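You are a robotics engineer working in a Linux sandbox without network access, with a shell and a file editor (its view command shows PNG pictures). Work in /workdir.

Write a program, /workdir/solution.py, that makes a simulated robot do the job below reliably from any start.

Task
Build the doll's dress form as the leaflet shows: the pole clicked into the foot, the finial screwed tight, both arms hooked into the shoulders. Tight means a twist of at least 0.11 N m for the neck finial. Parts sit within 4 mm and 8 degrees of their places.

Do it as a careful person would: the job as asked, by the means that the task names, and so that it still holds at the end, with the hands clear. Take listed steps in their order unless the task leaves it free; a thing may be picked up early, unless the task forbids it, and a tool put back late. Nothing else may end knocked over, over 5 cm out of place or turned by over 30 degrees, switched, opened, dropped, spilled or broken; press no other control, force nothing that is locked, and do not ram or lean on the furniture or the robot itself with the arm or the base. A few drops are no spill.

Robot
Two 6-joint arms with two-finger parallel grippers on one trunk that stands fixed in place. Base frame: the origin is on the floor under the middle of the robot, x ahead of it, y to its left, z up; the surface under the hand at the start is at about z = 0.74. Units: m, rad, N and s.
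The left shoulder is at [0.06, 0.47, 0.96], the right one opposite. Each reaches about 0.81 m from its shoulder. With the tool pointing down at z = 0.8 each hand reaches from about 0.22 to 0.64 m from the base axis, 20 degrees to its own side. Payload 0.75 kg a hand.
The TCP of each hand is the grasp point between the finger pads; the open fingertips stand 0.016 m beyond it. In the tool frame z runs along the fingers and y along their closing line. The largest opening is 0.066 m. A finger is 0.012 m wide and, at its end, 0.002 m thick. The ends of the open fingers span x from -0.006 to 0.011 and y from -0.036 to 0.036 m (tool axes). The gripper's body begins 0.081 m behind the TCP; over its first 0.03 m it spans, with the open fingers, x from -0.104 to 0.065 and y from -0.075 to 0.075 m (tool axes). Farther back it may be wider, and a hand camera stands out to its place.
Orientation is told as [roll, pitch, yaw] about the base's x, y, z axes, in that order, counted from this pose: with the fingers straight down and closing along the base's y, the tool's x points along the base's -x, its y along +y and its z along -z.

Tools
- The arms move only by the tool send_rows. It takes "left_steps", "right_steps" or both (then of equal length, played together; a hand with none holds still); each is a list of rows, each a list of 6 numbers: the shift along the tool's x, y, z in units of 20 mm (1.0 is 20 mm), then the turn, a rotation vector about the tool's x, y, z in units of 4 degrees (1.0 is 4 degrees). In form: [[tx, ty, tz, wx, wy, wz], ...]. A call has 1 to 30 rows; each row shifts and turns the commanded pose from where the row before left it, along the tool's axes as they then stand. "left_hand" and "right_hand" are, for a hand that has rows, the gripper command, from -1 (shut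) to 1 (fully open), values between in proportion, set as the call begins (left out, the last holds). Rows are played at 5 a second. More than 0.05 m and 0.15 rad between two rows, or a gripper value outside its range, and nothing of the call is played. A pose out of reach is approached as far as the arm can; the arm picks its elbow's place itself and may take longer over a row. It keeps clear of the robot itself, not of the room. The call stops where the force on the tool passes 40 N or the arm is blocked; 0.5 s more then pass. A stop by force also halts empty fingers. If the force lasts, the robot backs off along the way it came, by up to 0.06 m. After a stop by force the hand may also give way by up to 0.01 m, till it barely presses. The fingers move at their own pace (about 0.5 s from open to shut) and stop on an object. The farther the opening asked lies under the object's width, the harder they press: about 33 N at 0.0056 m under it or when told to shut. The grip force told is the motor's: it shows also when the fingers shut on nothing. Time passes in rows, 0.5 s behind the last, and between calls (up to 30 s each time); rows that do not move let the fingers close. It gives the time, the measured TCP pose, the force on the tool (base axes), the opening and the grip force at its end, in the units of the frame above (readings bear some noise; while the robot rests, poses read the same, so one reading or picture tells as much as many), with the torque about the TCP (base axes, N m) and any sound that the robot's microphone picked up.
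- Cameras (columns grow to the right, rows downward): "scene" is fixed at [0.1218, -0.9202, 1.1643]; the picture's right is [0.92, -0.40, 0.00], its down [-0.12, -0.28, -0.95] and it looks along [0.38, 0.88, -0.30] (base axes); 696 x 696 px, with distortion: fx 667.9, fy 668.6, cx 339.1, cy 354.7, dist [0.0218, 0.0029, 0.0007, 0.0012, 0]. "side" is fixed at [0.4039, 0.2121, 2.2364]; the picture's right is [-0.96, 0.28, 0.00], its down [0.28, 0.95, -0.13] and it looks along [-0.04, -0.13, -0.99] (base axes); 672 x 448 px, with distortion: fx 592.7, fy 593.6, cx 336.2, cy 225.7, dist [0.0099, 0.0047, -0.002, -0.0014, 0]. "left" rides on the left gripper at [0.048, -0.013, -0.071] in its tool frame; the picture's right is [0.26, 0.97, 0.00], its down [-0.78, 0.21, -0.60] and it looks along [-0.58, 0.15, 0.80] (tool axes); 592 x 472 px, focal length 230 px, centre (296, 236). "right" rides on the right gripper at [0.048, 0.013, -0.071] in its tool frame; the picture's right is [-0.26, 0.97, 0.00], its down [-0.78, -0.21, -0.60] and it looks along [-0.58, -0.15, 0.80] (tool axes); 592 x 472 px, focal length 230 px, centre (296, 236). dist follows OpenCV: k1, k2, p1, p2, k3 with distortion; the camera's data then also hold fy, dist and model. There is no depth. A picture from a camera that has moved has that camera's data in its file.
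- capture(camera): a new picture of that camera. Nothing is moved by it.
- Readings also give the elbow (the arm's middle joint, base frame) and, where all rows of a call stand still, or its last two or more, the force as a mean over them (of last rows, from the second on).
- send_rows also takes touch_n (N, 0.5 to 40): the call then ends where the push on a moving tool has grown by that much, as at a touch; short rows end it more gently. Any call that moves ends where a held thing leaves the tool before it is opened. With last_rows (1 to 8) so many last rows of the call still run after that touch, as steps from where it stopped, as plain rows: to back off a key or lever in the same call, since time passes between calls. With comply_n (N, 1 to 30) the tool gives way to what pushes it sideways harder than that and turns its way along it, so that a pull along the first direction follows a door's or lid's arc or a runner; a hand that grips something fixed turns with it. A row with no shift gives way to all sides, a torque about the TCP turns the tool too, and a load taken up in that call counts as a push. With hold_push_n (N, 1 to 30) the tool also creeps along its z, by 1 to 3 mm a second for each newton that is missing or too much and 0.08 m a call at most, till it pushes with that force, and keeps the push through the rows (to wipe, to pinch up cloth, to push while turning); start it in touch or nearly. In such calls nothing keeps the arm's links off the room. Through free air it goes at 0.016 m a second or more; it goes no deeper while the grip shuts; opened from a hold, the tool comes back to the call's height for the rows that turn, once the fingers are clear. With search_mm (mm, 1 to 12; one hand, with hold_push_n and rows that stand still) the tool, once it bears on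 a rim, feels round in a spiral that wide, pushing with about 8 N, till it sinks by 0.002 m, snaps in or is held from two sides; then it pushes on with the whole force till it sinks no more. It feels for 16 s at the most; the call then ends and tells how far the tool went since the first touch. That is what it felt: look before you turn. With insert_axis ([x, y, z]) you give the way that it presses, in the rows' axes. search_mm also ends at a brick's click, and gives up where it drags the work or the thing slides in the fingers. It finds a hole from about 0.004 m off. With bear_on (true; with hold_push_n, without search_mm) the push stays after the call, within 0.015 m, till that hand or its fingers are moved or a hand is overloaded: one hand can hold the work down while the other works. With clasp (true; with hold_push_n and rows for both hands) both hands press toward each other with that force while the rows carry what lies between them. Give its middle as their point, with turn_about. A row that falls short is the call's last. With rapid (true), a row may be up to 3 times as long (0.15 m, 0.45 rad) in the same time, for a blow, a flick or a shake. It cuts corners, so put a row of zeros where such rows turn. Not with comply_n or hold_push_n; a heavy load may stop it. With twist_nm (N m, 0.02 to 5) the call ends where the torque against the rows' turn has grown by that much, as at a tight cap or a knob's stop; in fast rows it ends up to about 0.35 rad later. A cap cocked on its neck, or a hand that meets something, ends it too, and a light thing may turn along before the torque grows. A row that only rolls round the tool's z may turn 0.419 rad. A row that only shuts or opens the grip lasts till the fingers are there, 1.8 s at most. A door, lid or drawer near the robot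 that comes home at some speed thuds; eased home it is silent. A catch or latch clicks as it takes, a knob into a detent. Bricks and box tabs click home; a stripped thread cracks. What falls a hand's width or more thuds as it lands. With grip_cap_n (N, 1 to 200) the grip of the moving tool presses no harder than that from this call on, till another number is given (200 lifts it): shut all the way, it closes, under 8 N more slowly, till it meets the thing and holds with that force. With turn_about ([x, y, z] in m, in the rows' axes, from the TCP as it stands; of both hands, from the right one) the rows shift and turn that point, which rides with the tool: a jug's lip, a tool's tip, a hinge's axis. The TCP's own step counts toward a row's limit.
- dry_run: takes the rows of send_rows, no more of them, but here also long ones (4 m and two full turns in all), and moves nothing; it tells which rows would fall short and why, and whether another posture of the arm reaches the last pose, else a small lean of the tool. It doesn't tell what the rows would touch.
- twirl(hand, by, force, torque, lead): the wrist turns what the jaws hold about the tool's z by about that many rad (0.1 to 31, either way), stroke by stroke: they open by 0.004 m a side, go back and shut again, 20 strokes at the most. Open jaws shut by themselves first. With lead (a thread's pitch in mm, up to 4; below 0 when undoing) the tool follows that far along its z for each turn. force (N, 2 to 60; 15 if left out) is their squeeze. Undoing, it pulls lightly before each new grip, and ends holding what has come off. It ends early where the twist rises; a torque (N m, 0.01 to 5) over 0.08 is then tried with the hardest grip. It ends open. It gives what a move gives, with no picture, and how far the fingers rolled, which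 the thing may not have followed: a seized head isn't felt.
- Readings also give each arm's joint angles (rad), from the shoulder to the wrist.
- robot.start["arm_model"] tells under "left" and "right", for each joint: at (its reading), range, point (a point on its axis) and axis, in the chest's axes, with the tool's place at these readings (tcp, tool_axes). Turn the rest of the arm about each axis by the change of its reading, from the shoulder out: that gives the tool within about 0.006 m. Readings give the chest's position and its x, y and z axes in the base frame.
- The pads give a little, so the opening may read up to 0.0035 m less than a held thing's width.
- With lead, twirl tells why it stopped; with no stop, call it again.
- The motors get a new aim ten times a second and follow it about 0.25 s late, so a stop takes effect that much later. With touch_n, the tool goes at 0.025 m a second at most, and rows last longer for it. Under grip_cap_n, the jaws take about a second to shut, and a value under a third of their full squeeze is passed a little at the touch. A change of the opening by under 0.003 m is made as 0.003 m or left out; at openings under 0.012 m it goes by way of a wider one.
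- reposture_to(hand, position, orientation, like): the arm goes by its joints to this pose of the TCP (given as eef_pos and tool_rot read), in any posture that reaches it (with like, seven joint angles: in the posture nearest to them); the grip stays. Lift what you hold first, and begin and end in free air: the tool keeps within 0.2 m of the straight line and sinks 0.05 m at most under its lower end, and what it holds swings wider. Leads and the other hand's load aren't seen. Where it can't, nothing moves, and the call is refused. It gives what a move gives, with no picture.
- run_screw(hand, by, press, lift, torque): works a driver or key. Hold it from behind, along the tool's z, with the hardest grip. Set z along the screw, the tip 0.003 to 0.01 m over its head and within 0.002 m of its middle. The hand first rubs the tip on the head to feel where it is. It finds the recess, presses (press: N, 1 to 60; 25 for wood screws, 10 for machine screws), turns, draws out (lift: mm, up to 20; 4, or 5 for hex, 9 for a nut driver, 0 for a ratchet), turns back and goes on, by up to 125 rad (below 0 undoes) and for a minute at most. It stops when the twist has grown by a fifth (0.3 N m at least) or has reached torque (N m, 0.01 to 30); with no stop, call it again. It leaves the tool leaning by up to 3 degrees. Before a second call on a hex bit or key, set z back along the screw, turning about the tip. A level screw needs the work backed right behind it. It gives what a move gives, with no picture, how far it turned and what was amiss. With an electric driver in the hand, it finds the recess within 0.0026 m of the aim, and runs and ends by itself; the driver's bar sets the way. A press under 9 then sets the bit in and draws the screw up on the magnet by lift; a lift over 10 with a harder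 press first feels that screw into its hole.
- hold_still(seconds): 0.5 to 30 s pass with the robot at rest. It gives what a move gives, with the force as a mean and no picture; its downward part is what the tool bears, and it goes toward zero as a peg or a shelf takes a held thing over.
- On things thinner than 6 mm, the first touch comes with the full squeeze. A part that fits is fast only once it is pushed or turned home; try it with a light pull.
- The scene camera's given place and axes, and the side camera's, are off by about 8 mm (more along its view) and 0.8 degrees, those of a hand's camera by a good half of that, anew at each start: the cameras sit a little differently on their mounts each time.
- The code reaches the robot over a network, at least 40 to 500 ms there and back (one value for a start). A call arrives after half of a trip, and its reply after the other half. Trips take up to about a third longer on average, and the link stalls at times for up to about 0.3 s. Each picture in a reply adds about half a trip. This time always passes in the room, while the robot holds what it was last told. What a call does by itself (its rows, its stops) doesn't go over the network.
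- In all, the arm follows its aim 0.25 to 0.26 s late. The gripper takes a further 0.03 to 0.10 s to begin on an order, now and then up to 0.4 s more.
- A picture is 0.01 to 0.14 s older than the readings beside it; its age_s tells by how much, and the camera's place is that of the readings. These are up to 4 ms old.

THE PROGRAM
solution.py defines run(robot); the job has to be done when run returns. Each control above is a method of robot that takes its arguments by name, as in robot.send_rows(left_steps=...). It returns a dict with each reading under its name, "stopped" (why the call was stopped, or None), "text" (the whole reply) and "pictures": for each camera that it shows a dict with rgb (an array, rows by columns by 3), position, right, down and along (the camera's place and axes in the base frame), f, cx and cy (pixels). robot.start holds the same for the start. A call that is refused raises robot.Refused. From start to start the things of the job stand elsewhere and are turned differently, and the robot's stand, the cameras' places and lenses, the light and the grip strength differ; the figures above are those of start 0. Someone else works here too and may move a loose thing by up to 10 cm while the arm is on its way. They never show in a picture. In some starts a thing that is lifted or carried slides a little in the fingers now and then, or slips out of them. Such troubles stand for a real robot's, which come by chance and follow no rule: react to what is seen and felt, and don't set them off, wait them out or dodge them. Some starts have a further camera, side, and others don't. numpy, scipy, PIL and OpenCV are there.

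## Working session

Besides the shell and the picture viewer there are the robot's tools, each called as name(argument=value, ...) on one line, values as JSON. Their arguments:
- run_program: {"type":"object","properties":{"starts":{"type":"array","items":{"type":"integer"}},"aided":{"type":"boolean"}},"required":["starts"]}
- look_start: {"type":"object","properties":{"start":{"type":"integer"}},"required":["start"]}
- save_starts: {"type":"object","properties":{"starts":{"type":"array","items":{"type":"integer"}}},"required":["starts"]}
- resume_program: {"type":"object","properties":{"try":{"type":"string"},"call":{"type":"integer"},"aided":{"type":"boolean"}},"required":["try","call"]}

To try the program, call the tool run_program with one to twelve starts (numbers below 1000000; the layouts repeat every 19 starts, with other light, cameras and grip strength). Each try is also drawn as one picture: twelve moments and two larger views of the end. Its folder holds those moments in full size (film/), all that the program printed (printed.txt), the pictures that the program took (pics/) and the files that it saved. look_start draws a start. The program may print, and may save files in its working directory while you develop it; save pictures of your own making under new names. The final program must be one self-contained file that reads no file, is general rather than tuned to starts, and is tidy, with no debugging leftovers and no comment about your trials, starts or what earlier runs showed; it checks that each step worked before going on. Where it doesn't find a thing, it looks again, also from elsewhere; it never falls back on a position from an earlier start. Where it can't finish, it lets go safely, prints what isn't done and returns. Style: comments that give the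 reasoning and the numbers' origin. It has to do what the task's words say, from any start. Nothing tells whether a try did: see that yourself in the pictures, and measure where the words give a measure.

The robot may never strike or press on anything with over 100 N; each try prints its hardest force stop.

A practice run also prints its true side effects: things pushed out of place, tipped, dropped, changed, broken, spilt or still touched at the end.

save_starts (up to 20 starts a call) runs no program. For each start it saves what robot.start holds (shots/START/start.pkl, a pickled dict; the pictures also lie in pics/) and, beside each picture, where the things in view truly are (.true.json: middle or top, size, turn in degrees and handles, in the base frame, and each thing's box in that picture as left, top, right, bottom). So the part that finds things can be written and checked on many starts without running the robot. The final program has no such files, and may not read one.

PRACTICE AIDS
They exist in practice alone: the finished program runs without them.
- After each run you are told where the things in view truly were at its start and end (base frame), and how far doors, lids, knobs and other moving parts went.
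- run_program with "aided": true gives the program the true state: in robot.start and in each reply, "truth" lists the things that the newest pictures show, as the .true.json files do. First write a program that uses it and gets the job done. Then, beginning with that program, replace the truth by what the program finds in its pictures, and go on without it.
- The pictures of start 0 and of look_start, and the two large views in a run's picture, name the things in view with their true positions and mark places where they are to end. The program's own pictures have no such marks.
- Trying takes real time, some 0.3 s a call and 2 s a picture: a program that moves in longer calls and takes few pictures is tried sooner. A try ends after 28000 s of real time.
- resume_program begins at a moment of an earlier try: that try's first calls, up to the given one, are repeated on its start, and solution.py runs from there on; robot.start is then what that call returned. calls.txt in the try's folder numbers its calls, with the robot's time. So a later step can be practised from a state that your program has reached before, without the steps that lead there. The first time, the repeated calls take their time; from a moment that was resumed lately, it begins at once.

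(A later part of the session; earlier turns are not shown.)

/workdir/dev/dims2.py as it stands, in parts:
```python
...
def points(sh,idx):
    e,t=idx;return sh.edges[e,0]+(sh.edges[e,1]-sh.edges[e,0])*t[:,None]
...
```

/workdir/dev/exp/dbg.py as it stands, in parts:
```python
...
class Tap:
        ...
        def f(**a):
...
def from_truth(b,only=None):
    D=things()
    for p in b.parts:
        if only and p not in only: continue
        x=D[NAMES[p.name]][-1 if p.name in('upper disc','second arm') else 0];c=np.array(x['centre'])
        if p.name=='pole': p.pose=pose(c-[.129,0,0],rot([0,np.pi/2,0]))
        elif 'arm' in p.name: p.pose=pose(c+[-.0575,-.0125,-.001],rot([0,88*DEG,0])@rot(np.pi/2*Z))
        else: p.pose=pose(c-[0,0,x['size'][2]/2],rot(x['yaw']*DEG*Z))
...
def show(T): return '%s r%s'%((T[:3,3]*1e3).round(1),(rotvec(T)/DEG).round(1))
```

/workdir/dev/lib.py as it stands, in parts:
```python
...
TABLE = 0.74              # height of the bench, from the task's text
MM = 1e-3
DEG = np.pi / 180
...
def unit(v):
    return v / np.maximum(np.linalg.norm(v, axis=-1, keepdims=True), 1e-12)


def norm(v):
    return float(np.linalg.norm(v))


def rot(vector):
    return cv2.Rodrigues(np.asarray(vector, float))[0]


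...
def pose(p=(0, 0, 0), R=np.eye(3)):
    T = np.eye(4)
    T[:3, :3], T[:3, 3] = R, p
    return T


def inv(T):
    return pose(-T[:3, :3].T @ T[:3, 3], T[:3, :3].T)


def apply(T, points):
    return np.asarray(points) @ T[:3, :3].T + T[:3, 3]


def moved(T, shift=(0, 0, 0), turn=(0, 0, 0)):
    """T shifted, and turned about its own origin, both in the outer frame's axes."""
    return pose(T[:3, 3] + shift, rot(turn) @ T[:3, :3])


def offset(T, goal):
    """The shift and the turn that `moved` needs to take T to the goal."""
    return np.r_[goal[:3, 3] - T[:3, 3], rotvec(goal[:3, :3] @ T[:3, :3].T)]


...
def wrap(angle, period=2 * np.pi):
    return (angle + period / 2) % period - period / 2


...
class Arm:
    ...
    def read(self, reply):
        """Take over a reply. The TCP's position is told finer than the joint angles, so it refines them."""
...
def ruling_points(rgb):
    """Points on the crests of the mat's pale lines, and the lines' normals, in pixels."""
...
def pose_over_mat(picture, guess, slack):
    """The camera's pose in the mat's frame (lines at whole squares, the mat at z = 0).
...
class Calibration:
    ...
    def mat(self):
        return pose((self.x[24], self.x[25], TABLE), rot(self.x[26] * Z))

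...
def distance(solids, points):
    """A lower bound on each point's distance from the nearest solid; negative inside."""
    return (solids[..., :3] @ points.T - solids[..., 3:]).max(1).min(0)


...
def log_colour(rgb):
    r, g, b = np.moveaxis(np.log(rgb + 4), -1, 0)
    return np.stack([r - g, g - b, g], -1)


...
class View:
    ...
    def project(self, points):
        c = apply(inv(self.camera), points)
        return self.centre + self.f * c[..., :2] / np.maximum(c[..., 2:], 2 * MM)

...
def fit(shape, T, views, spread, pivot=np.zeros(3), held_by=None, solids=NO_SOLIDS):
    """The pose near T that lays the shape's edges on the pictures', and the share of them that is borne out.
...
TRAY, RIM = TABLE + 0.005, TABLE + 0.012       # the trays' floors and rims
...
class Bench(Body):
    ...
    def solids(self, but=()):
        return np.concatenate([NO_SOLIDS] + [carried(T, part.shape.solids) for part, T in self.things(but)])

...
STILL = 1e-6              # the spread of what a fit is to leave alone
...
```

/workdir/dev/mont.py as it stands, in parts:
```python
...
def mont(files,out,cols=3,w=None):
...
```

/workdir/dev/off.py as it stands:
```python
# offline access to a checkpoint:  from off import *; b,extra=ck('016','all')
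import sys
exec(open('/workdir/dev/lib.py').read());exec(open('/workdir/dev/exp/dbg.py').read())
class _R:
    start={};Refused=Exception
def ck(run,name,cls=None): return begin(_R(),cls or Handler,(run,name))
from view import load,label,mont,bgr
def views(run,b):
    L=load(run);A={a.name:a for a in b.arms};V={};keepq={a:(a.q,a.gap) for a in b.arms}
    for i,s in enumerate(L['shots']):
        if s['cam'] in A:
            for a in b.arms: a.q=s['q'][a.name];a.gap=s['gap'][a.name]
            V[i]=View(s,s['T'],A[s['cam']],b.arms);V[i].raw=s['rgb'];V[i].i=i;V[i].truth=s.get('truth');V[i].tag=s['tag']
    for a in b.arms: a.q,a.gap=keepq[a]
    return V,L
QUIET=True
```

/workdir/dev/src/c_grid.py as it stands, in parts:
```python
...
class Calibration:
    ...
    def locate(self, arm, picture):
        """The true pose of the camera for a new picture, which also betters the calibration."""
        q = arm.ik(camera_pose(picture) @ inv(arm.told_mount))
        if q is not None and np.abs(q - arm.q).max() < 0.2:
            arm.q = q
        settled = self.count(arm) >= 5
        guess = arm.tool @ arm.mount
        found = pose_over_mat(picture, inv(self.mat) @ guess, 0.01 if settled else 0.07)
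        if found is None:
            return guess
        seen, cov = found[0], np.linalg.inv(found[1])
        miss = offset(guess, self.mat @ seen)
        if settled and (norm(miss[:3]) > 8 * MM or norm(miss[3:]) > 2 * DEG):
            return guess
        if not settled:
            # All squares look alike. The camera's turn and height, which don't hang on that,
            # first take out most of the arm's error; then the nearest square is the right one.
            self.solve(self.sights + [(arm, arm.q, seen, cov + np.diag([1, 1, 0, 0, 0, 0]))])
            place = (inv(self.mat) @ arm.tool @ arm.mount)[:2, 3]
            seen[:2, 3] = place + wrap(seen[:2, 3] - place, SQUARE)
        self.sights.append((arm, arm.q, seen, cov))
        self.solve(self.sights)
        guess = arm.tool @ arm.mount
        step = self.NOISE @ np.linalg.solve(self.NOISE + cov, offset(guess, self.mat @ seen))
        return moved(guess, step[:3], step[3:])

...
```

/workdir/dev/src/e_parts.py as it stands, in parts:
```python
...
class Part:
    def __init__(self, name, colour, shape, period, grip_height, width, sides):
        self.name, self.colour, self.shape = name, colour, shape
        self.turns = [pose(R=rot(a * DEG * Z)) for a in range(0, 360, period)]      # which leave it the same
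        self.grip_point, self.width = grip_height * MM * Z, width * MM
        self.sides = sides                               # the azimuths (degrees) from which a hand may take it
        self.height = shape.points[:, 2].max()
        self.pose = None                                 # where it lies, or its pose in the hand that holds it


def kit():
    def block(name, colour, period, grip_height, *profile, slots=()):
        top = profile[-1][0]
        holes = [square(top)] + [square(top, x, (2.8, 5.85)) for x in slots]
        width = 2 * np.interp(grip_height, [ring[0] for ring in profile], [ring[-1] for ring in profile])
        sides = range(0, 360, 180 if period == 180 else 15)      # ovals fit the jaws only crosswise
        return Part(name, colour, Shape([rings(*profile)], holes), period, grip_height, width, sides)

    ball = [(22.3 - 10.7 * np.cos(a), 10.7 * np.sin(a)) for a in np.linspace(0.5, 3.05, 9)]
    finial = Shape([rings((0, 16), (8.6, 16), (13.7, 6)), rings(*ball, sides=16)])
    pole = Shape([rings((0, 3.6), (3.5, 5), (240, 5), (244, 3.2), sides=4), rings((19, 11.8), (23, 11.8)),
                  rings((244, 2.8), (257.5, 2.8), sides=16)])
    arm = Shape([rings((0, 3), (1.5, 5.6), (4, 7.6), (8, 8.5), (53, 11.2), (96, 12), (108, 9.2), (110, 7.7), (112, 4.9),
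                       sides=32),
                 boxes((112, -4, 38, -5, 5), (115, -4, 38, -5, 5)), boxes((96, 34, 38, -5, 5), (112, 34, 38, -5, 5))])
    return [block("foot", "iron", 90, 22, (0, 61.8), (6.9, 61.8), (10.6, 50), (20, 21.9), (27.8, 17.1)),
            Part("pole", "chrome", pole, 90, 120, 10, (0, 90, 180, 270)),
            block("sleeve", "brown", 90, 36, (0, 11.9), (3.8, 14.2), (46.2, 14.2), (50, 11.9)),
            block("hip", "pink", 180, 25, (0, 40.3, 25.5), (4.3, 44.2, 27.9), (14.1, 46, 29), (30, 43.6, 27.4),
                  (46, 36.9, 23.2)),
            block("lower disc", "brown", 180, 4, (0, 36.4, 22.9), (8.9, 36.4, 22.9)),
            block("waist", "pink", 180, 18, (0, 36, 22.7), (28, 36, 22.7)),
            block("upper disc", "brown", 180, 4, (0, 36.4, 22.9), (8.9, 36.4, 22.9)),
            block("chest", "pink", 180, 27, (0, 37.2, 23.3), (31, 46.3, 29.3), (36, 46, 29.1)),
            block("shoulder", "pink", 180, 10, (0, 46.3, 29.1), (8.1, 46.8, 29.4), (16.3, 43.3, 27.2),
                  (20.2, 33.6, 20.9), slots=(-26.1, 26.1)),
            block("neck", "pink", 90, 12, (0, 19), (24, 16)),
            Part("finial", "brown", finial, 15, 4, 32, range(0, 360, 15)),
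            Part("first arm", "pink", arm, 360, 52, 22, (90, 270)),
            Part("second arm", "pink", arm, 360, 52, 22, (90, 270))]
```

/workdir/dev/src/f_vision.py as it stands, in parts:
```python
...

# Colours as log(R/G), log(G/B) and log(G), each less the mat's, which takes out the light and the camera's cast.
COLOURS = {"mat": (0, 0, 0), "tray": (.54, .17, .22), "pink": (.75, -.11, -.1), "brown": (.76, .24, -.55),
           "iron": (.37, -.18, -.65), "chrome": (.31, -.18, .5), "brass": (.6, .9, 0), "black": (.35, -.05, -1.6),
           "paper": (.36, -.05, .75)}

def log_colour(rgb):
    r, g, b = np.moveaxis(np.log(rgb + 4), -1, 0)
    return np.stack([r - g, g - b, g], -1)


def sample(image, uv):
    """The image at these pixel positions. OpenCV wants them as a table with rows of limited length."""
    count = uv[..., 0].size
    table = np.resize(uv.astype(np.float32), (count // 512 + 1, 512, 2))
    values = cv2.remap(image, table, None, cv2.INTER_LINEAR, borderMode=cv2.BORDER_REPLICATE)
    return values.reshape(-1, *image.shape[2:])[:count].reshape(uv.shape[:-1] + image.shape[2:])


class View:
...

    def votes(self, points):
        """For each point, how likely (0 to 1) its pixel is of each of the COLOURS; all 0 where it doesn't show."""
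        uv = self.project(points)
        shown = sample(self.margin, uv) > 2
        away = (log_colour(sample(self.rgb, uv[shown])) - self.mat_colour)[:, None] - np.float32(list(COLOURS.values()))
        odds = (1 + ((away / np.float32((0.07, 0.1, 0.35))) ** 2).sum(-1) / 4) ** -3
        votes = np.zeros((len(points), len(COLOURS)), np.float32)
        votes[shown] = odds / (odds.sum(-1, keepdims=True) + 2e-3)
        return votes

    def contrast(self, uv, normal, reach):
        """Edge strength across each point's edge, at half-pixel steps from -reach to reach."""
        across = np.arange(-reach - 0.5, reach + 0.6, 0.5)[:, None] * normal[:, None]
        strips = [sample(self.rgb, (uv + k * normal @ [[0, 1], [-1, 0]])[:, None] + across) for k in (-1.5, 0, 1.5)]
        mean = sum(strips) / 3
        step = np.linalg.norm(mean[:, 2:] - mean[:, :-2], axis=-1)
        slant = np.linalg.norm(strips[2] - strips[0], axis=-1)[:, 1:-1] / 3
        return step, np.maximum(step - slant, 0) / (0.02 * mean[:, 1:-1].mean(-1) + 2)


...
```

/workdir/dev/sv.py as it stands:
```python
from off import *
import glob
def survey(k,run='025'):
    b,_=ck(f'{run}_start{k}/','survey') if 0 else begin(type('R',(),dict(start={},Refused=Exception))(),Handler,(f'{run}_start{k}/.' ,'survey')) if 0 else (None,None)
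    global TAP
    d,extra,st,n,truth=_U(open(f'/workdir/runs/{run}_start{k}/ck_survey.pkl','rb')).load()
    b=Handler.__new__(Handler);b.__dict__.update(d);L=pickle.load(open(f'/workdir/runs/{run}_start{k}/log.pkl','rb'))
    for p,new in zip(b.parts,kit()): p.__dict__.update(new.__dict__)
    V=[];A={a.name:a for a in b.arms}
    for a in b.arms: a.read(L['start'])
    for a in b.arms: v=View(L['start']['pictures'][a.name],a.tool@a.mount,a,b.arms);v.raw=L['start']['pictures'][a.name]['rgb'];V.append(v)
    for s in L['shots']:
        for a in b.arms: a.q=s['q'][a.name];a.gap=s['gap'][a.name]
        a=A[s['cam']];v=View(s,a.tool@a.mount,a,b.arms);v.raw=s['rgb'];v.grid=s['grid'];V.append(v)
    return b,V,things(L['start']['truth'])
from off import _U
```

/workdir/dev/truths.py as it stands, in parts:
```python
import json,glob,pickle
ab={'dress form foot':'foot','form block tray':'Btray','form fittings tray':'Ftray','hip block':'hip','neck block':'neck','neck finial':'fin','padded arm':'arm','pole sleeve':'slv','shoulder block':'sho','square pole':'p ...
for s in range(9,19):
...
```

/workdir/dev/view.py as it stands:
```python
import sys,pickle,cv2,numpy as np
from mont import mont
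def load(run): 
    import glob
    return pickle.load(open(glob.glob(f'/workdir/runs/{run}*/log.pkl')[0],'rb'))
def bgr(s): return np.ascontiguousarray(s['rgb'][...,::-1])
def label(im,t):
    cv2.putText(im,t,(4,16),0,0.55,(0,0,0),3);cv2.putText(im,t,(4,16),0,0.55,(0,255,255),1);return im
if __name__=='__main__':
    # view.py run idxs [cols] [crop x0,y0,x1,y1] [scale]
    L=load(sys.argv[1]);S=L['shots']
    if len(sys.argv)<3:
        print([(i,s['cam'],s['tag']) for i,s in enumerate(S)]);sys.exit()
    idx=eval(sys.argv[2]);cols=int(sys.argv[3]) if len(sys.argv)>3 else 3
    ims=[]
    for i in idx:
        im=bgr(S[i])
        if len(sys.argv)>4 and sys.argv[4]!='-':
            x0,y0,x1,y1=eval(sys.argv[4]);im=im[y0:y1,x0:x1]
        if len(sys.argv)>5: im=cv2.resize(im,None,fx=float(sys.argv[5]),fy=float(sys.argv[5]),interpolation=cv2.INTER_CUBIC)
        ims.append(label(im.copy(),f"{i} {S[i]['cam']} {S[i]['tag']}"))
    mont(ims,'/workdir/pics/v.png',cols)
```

View /workdir/pics/v.png

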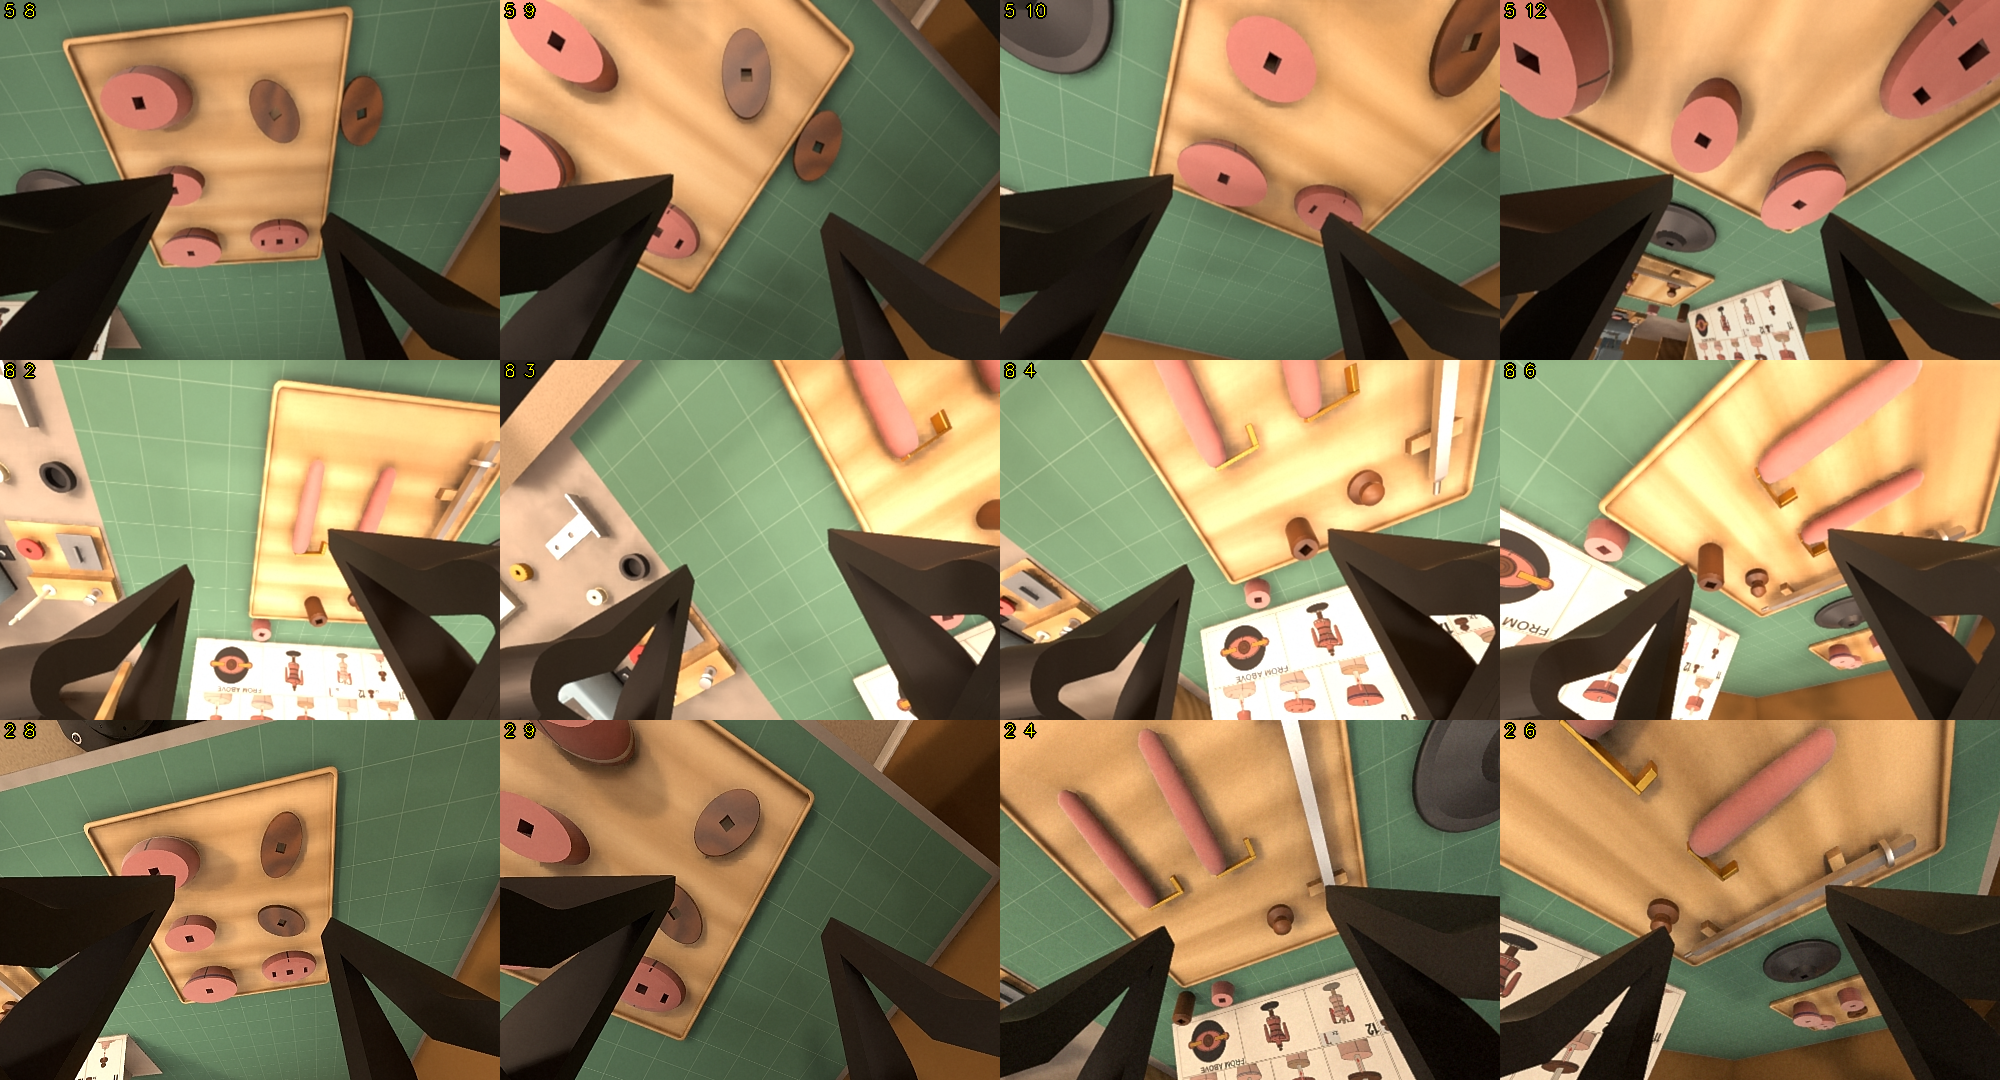

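```bash
cd /workdir/dev; cat > t8.py <<'E'
from sv import *
import off
X_,Y_,K_=[],[],[]
CL=['mat','tray','pink','brown','iron','chrome','paper','black']
TRUE={}
for k in(1,2,3,5,8,13,15,10):
    b,V,D=survey(k)
    class T_: truth=None
    off.TAP=T_;off.things=lambda t=None,D=D:D
    off.from_truth(b)
    for p in b.parts:
        ly=p.name=='pole' or 'arm' in p.name
        if 'arm' in p.name: p.pose=moved(p.pose,[0,-.001,.004])@pose(R=rot(-7*DEG*Z))
        T,s=fit(p.shape,p.pose,V,[1.5*MM]*3+([1*DEG,1*DEG,4*DEG] if ly else [STILL,STILL,1*DEG]),p.shape.points.mean(0),solids=b.solids([p]))
        if k in(1,8) or s<.6: print(k,p.name,'%.2f'%s,offset(p.pose,T)*1e3,show(T) if ly else '')
        p.pose=T
    TRUE[k]={p.name:p.pose for p in b.parts}
    trays=[np.array(D[n][0]['centre']) for n in('form block tray','form fittings tray')]
    for v in V:
        lab=-np.ones(v.rgb.shape[:2],np.int8)
        def poly(P,val,er=0):
            c=apply(inv(v.camera),P)
            if c[:,2].min()<.01: return
            m=np.zeros(lab.shape,np.uint8);cv2.fillConvexPoly(m,cv2.convexHull(v.project(P).astype(np.int32)),1)
            lab[cv2.dilate(m,np.ones((5,5)))>0]=-1 if er else val
            lab[cv2.erode(m,np.ones((4,4)))>0]=val
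        def rect(c,hx,hy,z,val):
            for x in np.arange(-hx,hx-1e-6,hx/4):
                for y in np.arange(-hy,hy-1e-6,hy/4): poly(np.array([[c[0]+x+i*hx/4,c[1]+y+j*hy/4,z] for i in(0,1) for j in(0,1)]),val)
        m=(trays[0]+trays[1])/2
        rect(m,.16,.085,TABLE,0);rect(trays[0]+[.25,0,0],.07,.2,TABLE,0);rect(trays[1]+[0,-.2,0],.15,.04,TABLE,0)
        for c in trays: rect(c,.148,.132,TRAY,1)
        for p in sorted(b.parts,key=lambda p:-norm(p.pose[:3,3]-v.camera[:3,3])):
            P=apply(p.pose,p.shape.points)
            if 'arm' in p.name: poly(P,-1,1);P=P[p.shape.points[:,0]<.0125]
            if p.name=='pole':
                poly(P,-1,1)
                for z in np.arange(.03,.24,.03): poly(apply(p.pose,np.array([[i*.005,j*.005,z+l] for i in(-1,1) for j in(-1,1) for l in(0,.03)])),5)
                continue
            if p.name=='finial': poly(P,-1,1);P=P[p.shape.points[:,2]<.009]
            poly(P,CL.index(p.colour),1)
        lab[v.margin<8]=-1
        C=log_colour(v.rgb)-v.mat_colour
        for c in range(6):
            q=C[lab==c];q=q[np.random.permutation(len(q))[:min(300,len(q)//10)]];X_.append(q);Y_+=[c]*len(q);K_+=[k]*len(q)
X_=np.concatenate(X_);Y_=np.array(Y_);pickle.dump((X_,Y_,np.array(K_)),open('/tmp/col.pkl','wb'));pickle.dump(TRUE,open('true025.pkl','wb'))
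PAL=[(0,200,0),(90,200,240),(200,105,255),(20,60,200),(150,150,150),(255,255,0)]
ims=[]
for a,c in((0,1),(0,2),(1,2)):
    im=np.zeros((640,640,3),np.uint8);lo=np.array([-.3,-.6,-2]);sp=np.array([1.7,1.5,3.4])
    for i in np.random.permutation(len(X_))[:40000]:
        u=(X_[i]-lo)/sp*640
        if 0<=u[a]<640 and 0<=u[c]<640: im[639-int(u[c]),int(u[a])]=PAL[Y_[i]]
    ims.append(im)
mont(ims,'/workdir/pics/v.png',3);print(np.bincount(Y_))
E
python3 t8.py
```

```text
1 foot 0.84 [-1.9 -0.1  0.4  0.   0.   1.6] 
1 pole 0.85 [-2.1  0.1 -0.1 55.4  1.7  1. ] [ 270.9 -139.9  761.9] r[ 2.4 90.1  2.5]
1 sleeve 0.87 [-2.1 -0.3  0.1  0.   0.   0. ] 
1 hip 0.86 [-1.8 -0.1 -0.2 -0.   0.  -1.8] 
1 lower disc 0.94 [-2.3  0.1  0.4 -0.   0.  -0.8] 
1 waist 0.85 [-1.9 -0.2 -0.3 -0.  -0.   0.9] 
1 upper disc 0.91 [-1.9  0.3  0.1 -0.   0.   4. ] 
1 chest 0.84 [-1.9 -0.3 -0.3 -0.  -0.   0.2] 
1 shoulder 0.88 [-1.6 -0.2 -0.3 -0.   0.  -7.8] 
1 neck 0.92 [-2.2 -0.2  0.1  0.  -0.   0.8] 
1 finial 0.78 [-2.  -0.2  0.2 -0.  -0.   0.4] 
1 first arm 0.70 [ -1.9   1.   -2.2 -56.7   2.4  -2. ] [ 305.6 -235.5  753.8] r[60.4 72.3 62.4]
1 second arm 0.73 [ -2.    1.1  -2.2 -46.6   3.3  -3.3] [ 305.5 -320.4  753.8] r[60.9 72.1 62.8]
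8 foot 0.80 [ 0.1 -0.4  0.2  0.   0.  -1.3] 
8 pole 0.83 [ -0.4  -0.6  -0.3 -14.6   1.7  -2.6] [272.6 -40.6 761.7] r[-0.5 90.1 -0.8]
8 sleeve 0.91 [-0.8 -1.7  0.2  0.  -0.   0.4] 
8 hip 0.75 [  0.8  -0.4   0.1   0.    0.  -15.2] 
8 lower disc 0.78 [ 1.1  0.1  0.3 -0.  -0.   3.5] 
8 waist 0.90 [ 0.7 -0.6  0.2 -0.  -0.   2.1] 
8 upper disc 0.82 [ 1.  -0.7 -0.1 -0.  -0.  13.3] 
8 chest 0.88 [ 0.8 -0.9  0.2  0.  -0.  -9.6] 
8 shoulder 0.85 [ 1.  -1.3  0.5 -0.  -0.  -4.2] 
8 neck 0.91 [-0.7 -1.7  0.2 -0.  -0.  -0.2] 
8 finial 0.86 [-0.1 -1.4  0.1 -0.  -0.  -0.3] 
8 first arm 0.74 [ -0.4   0.2  -2.8 -51.6  -4.   -7.8] [ 307.1 -136.3  753.2] r[60.6 71.7 62.6]
8 second arm 0.70 [ -0.9   0.3  -2.1 -44.5  -1.1  -8.9] [ 306.6 -221.2  753.9] r[61.  71.6 62.7]
15 first arm 0.59 [  1.1   1.5  -2.2 -50.6  -0.7  -5.7] [ 408.6 -234.   753.8] r[60.7 71.9 62.6]
[33250 33600 32772 17365 15452 12207]
```

View /workdir/pics/v.png

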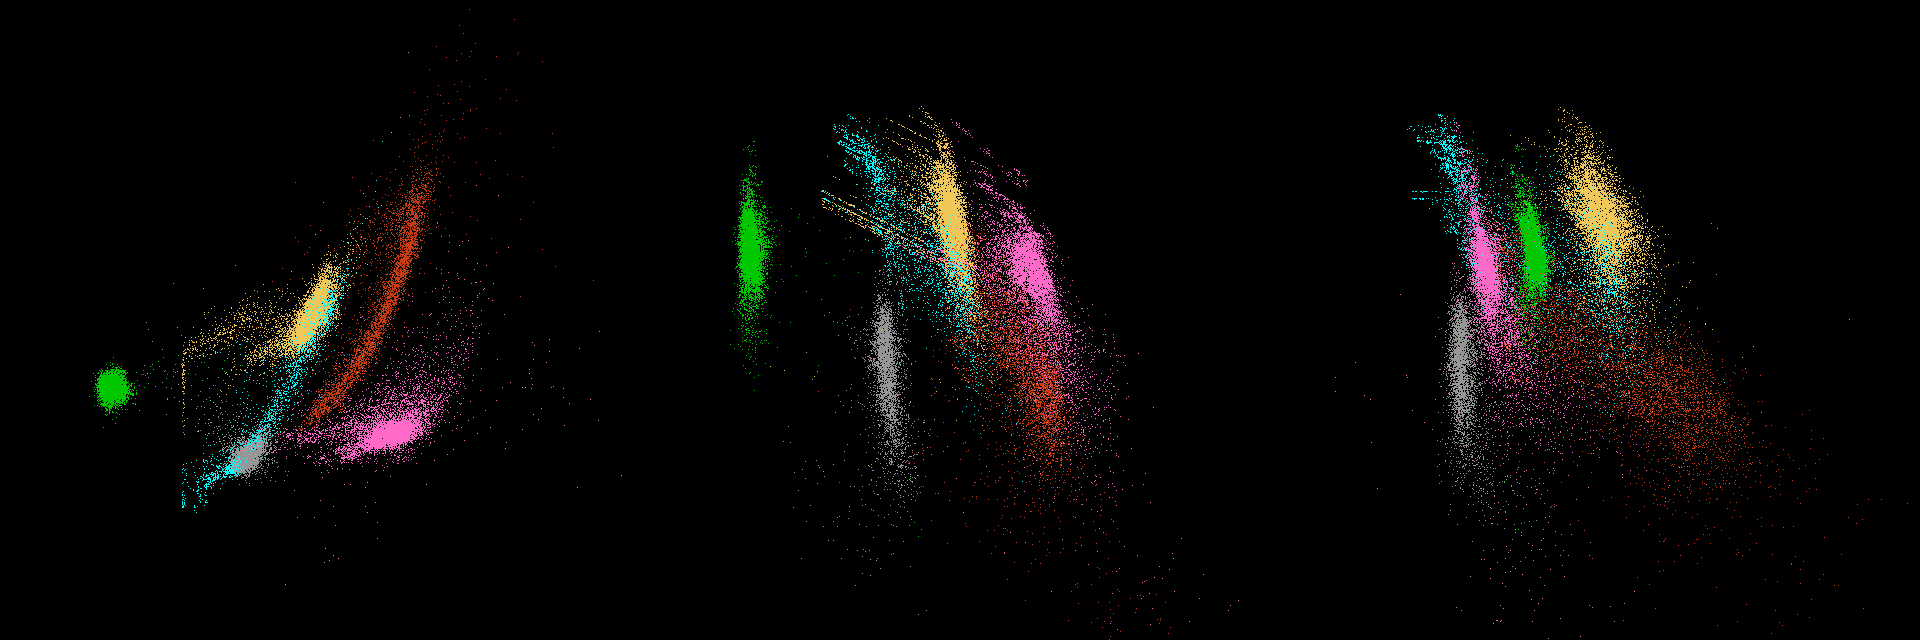

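```bash
cd /workdir/dev; cat > t9.py <<'E'
from sv import *
np.set_printoptions(precision=2)
from scipy.cluster.vq import kmeans2
X_,Y_,K_=pickle.load(open('/tmp/col.pkl','rb'));sc=np.array([.04,.06,.35])
for c,n,name in((0,1,'mat'),(1,4,'tray'),(2,4,'pink'),(3,5,'brown'),(4,1,'iron'),(5,2,'chrome')):
    q=X_[Y_==c]
    if c==5: q=q[q[:,1]<-.05]
    m,l=kmeans2(q/sc,n,minit='++',seed=1,iter=30);print(name,[tuple(map(float,x)) for x in (m*sc).round(2)],np.bincount(l))
ims=[]
for k in(1,2,3,5,8,13):
    b,V,D=survey(k);L=pickle.load(open(f'/workdir/runs/025_start{k}/log.pkl','rb'))
    for v,s in zip(V[2:],L['shots']):
        if not v.grid:
            uv,n=ruling_points(s['rgb']);f=pose_over_mat(s,inv(b.calibration.mat)@v.camera,.01)
            im=bgr(s).copy()
            for u in uv.astype(int): im[u[1],u[0]]=(0,0,255)
            print(k,len(uv),f is not None and offset(v.camera,b.calibration.mat@f[0])*1e3);ims.append(label(im[:360],str(k)))
mont(ims[:9],'/workdir/pics/v.png',3)
E
python3 t9.py
```

```text
mat [(-0.0, -0.01, 0.06)] [33250]
tray [(0.56, 0.21, 0.04), (0.28, 0.1, 0.28), (0.52, 0.15, 0.26), (0.45, 0.11, 0.4)] [ 9854  1554 18000  4192]
pink [(0.79, -0.09, -0.29), (0.58, -0.12, 0.09), (0.72, -0.12, -0.0), (0.92, 0.07, -0.87)] [10402  3822 16735  1813]
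brown [(0.76, 0.29, -0.68), (0.53, 0.22, -0.93), (0.82, 0.44, -0.95), (0.58, -0.02, -0.17), (0.69, 0.12, -0.43)] [6164  347 3040 3418 4396]
iron [(0.36, -0.17, -0.59)] [15452]
chrome [(0.38, -0.13, 0.2), (0.28, -0.21, 0.53)] [2600 3061]
1 2057 [-0.02 -0.17 -0.03  0.15 -0.52 -0.43]
2 1470 [ 0.12  0.46 -0.1  -1.66 -0.7  -0.85]
2 2634 [ 0.32 -0.15 -0.07  1.34  0.63 -0.35]
2 1218 [ 0.01 -0.87  0.52  4.8  -4.86  0.74]
3 2356 [-0.19 -0.52  0.28  1.59 -0.12 -0.88]
3 1547 [-0.24  0.36 -0.5  -0.61  0.01 -0.57]
3 669 [-1.15 -2.3  -1.41  6.13  2.28 -1.11]
5 1739 [-0.77 -0.04  0.16  0.29 -0.13 -0.21]
5 1052 [ 0.06  0.16  0.26 -2.21 -2.93 -1.7 ]
8 2079 [-0.    0.36 -0.43 -1.01 -0.12 -0.25]
13 1563 [-0.36  0.16 -0.22 -0.64 -1.09 -0.19]
```

View /workdir/pics/v.png

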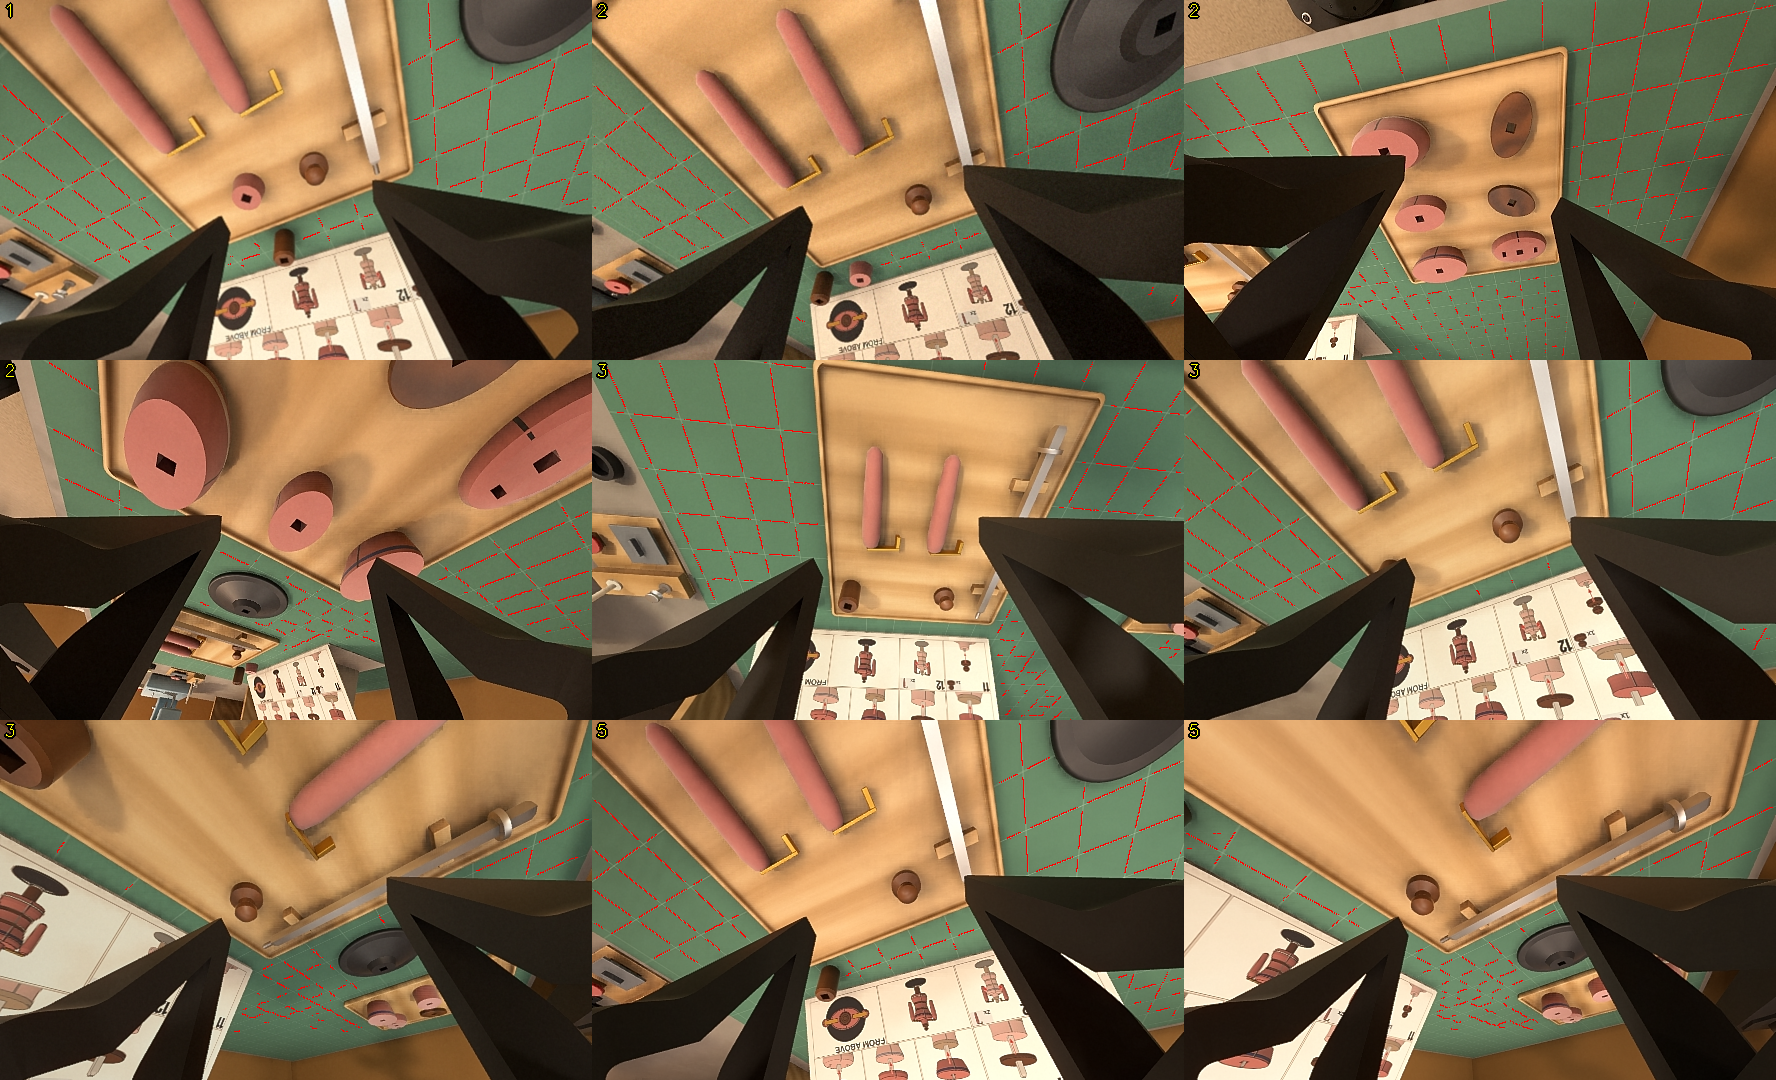

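```bash
cd /workdir/dev; python3 - <<'E'
s=open('src/f_vision.py').read()
a=s.index('# Colours as log');b=s.index('def log_colour')
s=s[:a]+'''# Each material's shades as log(R/G), log(G/B) and log(G), less the mat's, which takes out the light and
# the camera's cast. They are cluster means of measured pixels, from shadow to sheen.
COLOURS = {"mat": [(0, 0, 0)],
           "tray": [(.6, .32, -.3), (.56, .21, .04), (.52, .15, .26), (.45, .11, .4), (.28, .1, .3)],
           "pink": [(.92, .07, -.87), (.79, -.09, -.29), (.72, -.12, 0), (.58, -.14, .2)],
           "brown": [(.82, .44, -.95), (.76, .29, -.68), (.69, .12, -.43), (.58, -.02, -.2)],
           "iron": [(.36, -.17, -.55)],
           "white": [(.38, -.13, .3), (.28, -.21, .6)],
           "other": [(.6, .9, 0), (.35, -.05, -1.6)]}
SHADES = np.concatenate(list(COLOURS.values())).astype(np.float32)
COLOUR_OF_SHADE = np.repeat(np.eye(len(COLOURS), dtype=np.float32), [len(c) for c in COLOURS.values()], 0)


'''+s[b:]
a=s.index('    def votes');b=s.index('    def contrast')
s=s[:a]+'''    def votes(self, points):
        """For each point, how likely (0 to 1) its pixel is of each of the COLOURS; all 0 where it doesn't show."""
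        away = (log_colour(self.rgb[::2, ::2]) - self.mat_colour)[:, :, None] - SHADES
        odds = (1 + ((away / (0.045, 0.065, 0.35)) ** 2).sum(-1) / 4) ** -3 @ COLOUR_OF_SHADE
        odds *= (self.margin[::2, ::2, None] > 3) / (odds.sum(-1, keepdims=True) + 2e-3)
        u, v = np.clip(np.rint(self.project(points) / 2), 0, np.array(odds.shape[1::-1]) - 1).astype(int).T
        return odds.astype(np.float32)[v, u]

'''+s[b:]
s+='''

def squared(part, T, views):
    """T turned about the part's axis till the square hole in its top lies as the pictures show it."""
    angle = np.arange(48) * np.pi / 24
    # A circle of 6.2 mm runs outside the hole's sides and inside its dark corners.
    ring = apply(T, np.c_[6.2 * MM * np.cos(angle), 6.2 * MM * np.sin(angle), 0 * angle + part.height])
    wave = 0
    for view in views:
        uv, sight = view.project(ring), view.camera[:3, 3] - ring[0]
        if sample(view.margin, uv).min() > 2:
            weight = max(0, sight @ T[:3, 2]) ** 2 / norm(sight) ** 4
            wave += weight * np.log(sample(view.rgb, uv).sum(1) + 12) @ np.exp(4j * angle)
    return T @ pose(R=rot(np.angle(wave) / 4 * Z))
'''
open('src/f_vision.py','w').write(s)
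s=open('src/c_grid.py').read()
s=s.replace('''        found = pose_over_mat(picture, inv(self.mat) @ guess, 0.01 if settled else 0.07)
''','''        tries = (pose_over_mat(picture, inv(self.mat) @ guess, slack) for slack in (0.07, 0.03, 0.01)[2 * settled:])
        found = next(filter(None, tries), None)
''')
open('src/c_grid.py','w').write(s)
s=open('src/e_parts.py').read()
s=s.replace('"chrome"','"white"')
s=s.replace('''    def __init__(self, name, colour, shape, period, grip_height, width, sides):
''','''    def __init__(self, name, colour, shape, period, grip_height, width, sides, ups=(Z,)):
''')
s=s.replace('''        self.height = ''','''        self.ups = [unit(np.array(up, float)) for up in ups]      # which of its directions is up where it rests
        self.period = period
        self.height = ''')
s=s.replace('120, 10, (0, 90, 180, 270))','120, 10, (0, 90, 180, 270), [X])')
s=s.replace('22, (90, 270))','22, (90, 270), lying)')
s=s.replace('    return [block("foot"','    lying = [(-0.12, 1, 0.03), (-0.12, -1, 0.03)]        # on its taper, with the hook\'s tip drooping\n    return [block("foot"')
open('src/e_parts.py','w').write(s)
E
cat > src/f_wchart.py <<'E'


# ---------------------------------------------------------------------------
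# Finding things

TRAY, RIM = TABLE + 0.005, TABLE + 0.012       # the trays' floors and rims
CELL = 0.004
STILL = 1e-6              # the spread of what a fit is to leave alone


def outlines(mask, least):
    """The convex outlines of a mask's patches that are at least so many cells wide."""
    mask = cv2.morphologyEx(mask.astype(np.uint8), cv2.MORPH_OPEN, np.ones((least, least)))
    return [cv2.convexHull(c) for c in cv2.findContours(mask, cv2.RETR_EXTERNAL, cv2.CHAIN_APPROX_SIMPLE)[0]]


class Chart:
    """What several views together show of the space over the bench, cell by cell.

    A cell is empty if a view sees mat or tray through it, and else of the colour that the views see there.
    """

    CORNER, SIZE = np.array([0.1, -0.64, TABLE + 0.008]), (170, 325, 13)

    def __init__(self, views):
        self.views = views
        self.points = self.CORNER + CELL * np.moveaxis(np.indices(self.SIZE), 0, -1)
        votes = sum(view.votes(self.points.reshape(-1, 3)) for view in views).reshape(*self.SIZE, -1)
        self.filled = {colour: votes[..., i] / (votes[..., i] + 3 * votes[..., :2].sum(-1) + 0.5)
                       for i, colour in enumerate(COLOURS)}
        self.floor = dict(zip(COLOURS, np.moveaxis(votes[:, :, 0] / (votes[:, :, 0].sum(-1, keepdims=True) + 0.3), -1, 0)))

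    def mask(self, *shapes):
        return cv2.fillPoly(np.zeros(self.SIZE[:2], np.uint8), shapes, 1) > 0

    def furnishing(self):
        """Where parts may lie, the floor's height there, and points on the trays' rims and the leaflet."""
        mat = self.mask(cv2.convexHull(np.concatenate(outlines(self.floor["mat"] > 0.6, 5))))
        paper = outlines(mat & (self.floor["white"] > 0.35), 6)
        area = mat & ~self.mask(*paper)
        trays = self.mask(*outlines(area & (self.floor["mat"] < 0.5), 40))
        rims = trays & ~(cv2.erode(trays.astype(np.uint8), np.ones((3, 3))) > 0)
        points = [self.points[rims][:, 0] * (1, 1, 0) + RIM * Z]
        # The leaflet is a tent 0.265 m high whose face leans back by 20 degrees.
        sheet = self.mask(*paper)
        for y in np.nonzero(sheet.any(0))[0][::3]:
            base = self.points[sheet[:, y].argmax(), y, 0]
            points.append(base + np.outer(np.arange(0, 0.27, 0.012), Z + np.tan(20 * DEG) * X))
        return area, np.where(trays, TRAY, TABLE), np.concatenate(points)

    def guesses(self, part, up, area, floor):
        """The poses, with this side up, in which the part best fills cells of its colour and leaves none around."""
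        filled, shape = self.filled[part.colour], part.shape
        cells = np.argwhere(area & (filled[:, :, :5].max(2) > 0.3))
        if not len(cells):
            return []
        low, high = shape.points.min(0), shape.points.max(0)
        points = np.random.default_rng(0).uniform(low - 9 * MM, high + 9 * MM, (6000, 3))
        depth = distance(shape.solids, points)
        inside, around = points[depth < -1 * MM][:150], points[(depth > 3 * MM) & (depth < 9 * MM)][:200]
        axis = np.cross(up, Z)
        rest = pose(R=rot(np.arccos(up[2]) * unit(axis) if norm(axis) else np.arccos(up[2]) * X))
        rest = moved(rest, -apply(rest, inside).mean(0) * (1, 1, 0) - apply(rest, shape.points)[:, 2].min() * Z)
        span = 360 if abs(up[2]) < 0.9 else 180 * (part.period == 180)
        found = []
        for yaw in np.arange(0, span + 1e-9, min(15, 0.8 / norm(high - low))):
            T = pose(R=rot(yaw * DEG * Z)) @ rest
            score = 0
            for sign, probes in ((1, inside), (-1, around)):
                steps = np.rint((apply(T, probes) + (TRAY - self.CORNER[2]) * Z) / CELL).astype(int)
                steps = steps[(steps[:, 2] >= 0) & (steps[:, 2] < self.SIZE[2])]
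                flat = np.ravel_multi_index((*cells.T, 0), self.SIZE)[:, None] + steps @ (np.array(filled.strides) // 4)
                score = score + sign * filled.take(flat, mode="clip").mean(1)
            found += [(score[k], yaw, moved(T, self.points[x, y, 0] * (1, 1, 0) + floor[x, y] * Z))
                      for k in np.argsort(-score)[:40] for x, y in [cells[k]]]
        best = []
        for score, yaw, T in sorted(found, key=lambda f: -f[0]):
            if len(best) < 4 and score > 0.5 * max(f[0] for f in found[::40]) > 0 and all(
                    norm(apply(T, inside.mean(0)) - apply(U, inside.mean(0))) > 0.03
                    or span == 360 and abs(wrap(yaw - other, 360)) > 90 for _, other, U in best):
                best.append((score, yaw, T))
        return [(score, T) for score, _, T in best]
E
sed -i '/^TRAY, RIM/d' src/g_move.py; sed -i '/^STILL = /d' src/j_hand.py; python3 build.py e8
cat > t10.py <<'E'
from sv import *
TRUE=pickle.load(open('true025.pkl','rb'));ims=[]
np.set_printoptions(precision=2)
for k in map(int,sys.argv[1:]):
    b,V,D=survey(k);t=time.time();c=Chart(V);area,floor,pts=c.furnishing();print(k,'%.1f'%(time.time()-t),len(pts))
    im=np.dstack([c.filled['white'][:,:,2:5].max(2),c.filled['brown'][:,:,0]*.8+.15*area+.15*(floor>TABLE),c.filled['pink'][:,:,0]])
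    ij=np.rint((pts-c.CORNER)/CELL).astype(int);ij=ij[(ij[:,0]<170)&(pts[:,2]<.753)];im[ij[:,0],ij[:,1]]=1
    ims.append(label(cv2.resize((im[::-1,::-1].clip(0,1)*255).astype(np.uint8),None,fx=2,fy=2),str(k)))
    for p in b.parts:
        if p.name in('upper disc','second arm'): continue
        t=time.time();G=c.guesses(p,p.ups[0],area,floor);t1=time.time()-t;out=[];mid=p.shape.points.mean(0)
        for sc,T in G:
            up=np.abs(T[2,:3])>.7;U,s=fit(p.shape,T,V,np.r_[np.where(up,1.5*MM,3*MM),np.where(up,5*DEG,1*DEG)],mid)
            name=min(TRUE[k],key=lambda n:norm(apply(TRUE[k][n],[q for q in b.parts if q.name==n][0].shape.points.mean(0))-apply(U,mid)))
            d=norm(TRUE[k][name][:3,3]-U[:3,3])
            out.append('%s %.2f/%.2f%s'%(name[:7],sc,s,'*' if d<.003 and name.split()[-1]==p.name.split()[-1] else ''))
        print('  %-10s %.1f %.1f'%(p.name,t1,time.time()-t-t1),' | '.join(out))
mont(ims,'/workdir/pics/v.png',3)
E
python3 t10.py 5 8 13
```

```text
5 1.6 1625
  foot       0.0 0.1 foot 0.55/0.83*
  pole       0.2 0.4 finial 0.23/0.55 | sleeve 0.23/0.49 | pole 0.22/0.80* | finial 0.21/0.52
  sleeve     0.0 0.2 sleeve 0.41/0.91* | finial 0.35/0.32 | lower d 0.34/0.17 | upper d 0.30/0.09
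  hip        0.1 0.2 hip 0.71/0.82* | waist 0.59/0.21 | chest 0.58/0.29
  lower disc 0.1 0.1 lower d 0.46/0.79* | upper d 0.44/0.89*
  waist      0.1 0.2 waist 0.64/0.91* | shoulde 0.50/0.30 | shoulde 0.49/0.21
  chest      0.1 0.3 waist 0.57/0.17 | chest 0.56/0.89* | hip 0.56/0.24 | shoulde 0.53/0.35
  shoulder   0.1 0.3 shoulde 0.68/0.88* | hip 0.52/0.31 | waist 0.51/0.19 | chest 0.48/0.16
  neck       0.0 0.2 neck 0.54/0.90* | first a 0.52/0.17 | second  0.50/0.18 | shoulde 0.47/0.19
  finial     0.0 0.2 finial 0.63/0.81* | upper d 0.52/0.28 | lower d 0.49/0.23 | lower d 0.48/0.22
  first arm  0.1 0.3 first a 0.73/0.77* | second  0.72/0.79* | first a 0.72/0.31 | second  0.69/0.34
8 1.5 1671
  foot       0.0 0.1 foot 0.51/0.83*
  pole       0.3 0.3 second  0.20/0.46 | neck 0.19/0.17 | finial 0.19/0.20 | second  0.18/0.49
  sleeve     0.0 0.2 sleeve 0.63/0.85* | lower d 0.34/0.12 | upper d 0.33/0.11 | finial 0.33/0.25
  hip        0.1 0.2 hip 0.63/0.78* | waist 0.62/0.11 | chest 0.57/0.32
  lower disc 0.1 0.1 upper d 0.50/0.81* | lower d 0.48/0.82*
  waist      0.1 0.2 waist 0.62/0.90* | shoulde 0.50/0.32 | shoulde 0.46/0.21 | chest 0.41/0.15
  chest      0.1 0.2 waist 0.58/0.12 | chest 0.54/0.90* | shoulde 0.52/0.31 | hip 0.49/0.27
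  shoulder   0.1 0.3 shoulde 0.65/0.85* | chest 0.52/0.25 | waist 0.52/0.12 | hip 0.48/0.37
  neck       0.0 0.2 shoulde 0.47/0.26 | second  0.45/0.15 | neck 0.44/0.90* | waist 0.44/0.20
  finial     0.0 0.2 lower d 0.57/0.18 | sleeve 0.57/0.23 | finial 0.54/0.87* | upper d 0.51/0.27
  first arm  0.1 0.3 second  0.66/0.70* | first a 0.63/0.71* | first a 0.61/0.28 | second  0.59/0.27
13 1.4 1428
  foot       0.0 0.1 foot 0.58/0.85*
  pole       0.3 0.3 second  0.25/0.33 | second  0.23/0.39 | second  0.21/0.40 | sleeve 0.21/0.15
  sleeve     0.0 0.2 lower d 0.32/0.22 | finial 0.28/0.32 | sleeve 0.26/0.86* | waist 0.26/0.12
  hip        0.1 0.2 hip 0.71/0.75* | waist 0.58/0.17 | chest 0.49/0.27
  lower disc 0.1 0.1 upper d 0.57/0.81* | lower d 0.56/0.80*
  waist      0.1 0.2 waist 0.55/0.74* | shoulde 0.51/0.19 | shoulde 0.45/0.19 | first a 0.42/0.15
  chest      0.1 0.2 hip 0.58/0.29 | waist 0.56/0.29 | shoulde 0.47/0.35 | chest 0.47/0.87*
  shoulder   0.1 0.3 shoulde 0.64/0.77* | waist 0.57/0.24 | hip 0.54/0.15 | chest 0.49/0.26
  neck       0.0 0.2 neck 0.61/0.85* | first a 0.51/0.18 | second  0.51/0.20 | shoulde 0.44/0.21
  finial     0.0 0.1 finial 0.54/0.81* | lower d 0.54/0.16 | upper d 0.46/0.27
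  first arm  0.1 0.3 second  0.74/0.75* | first a 0.73/0.64* | second  0.72/0.25 | first a 0.68/0.20
```

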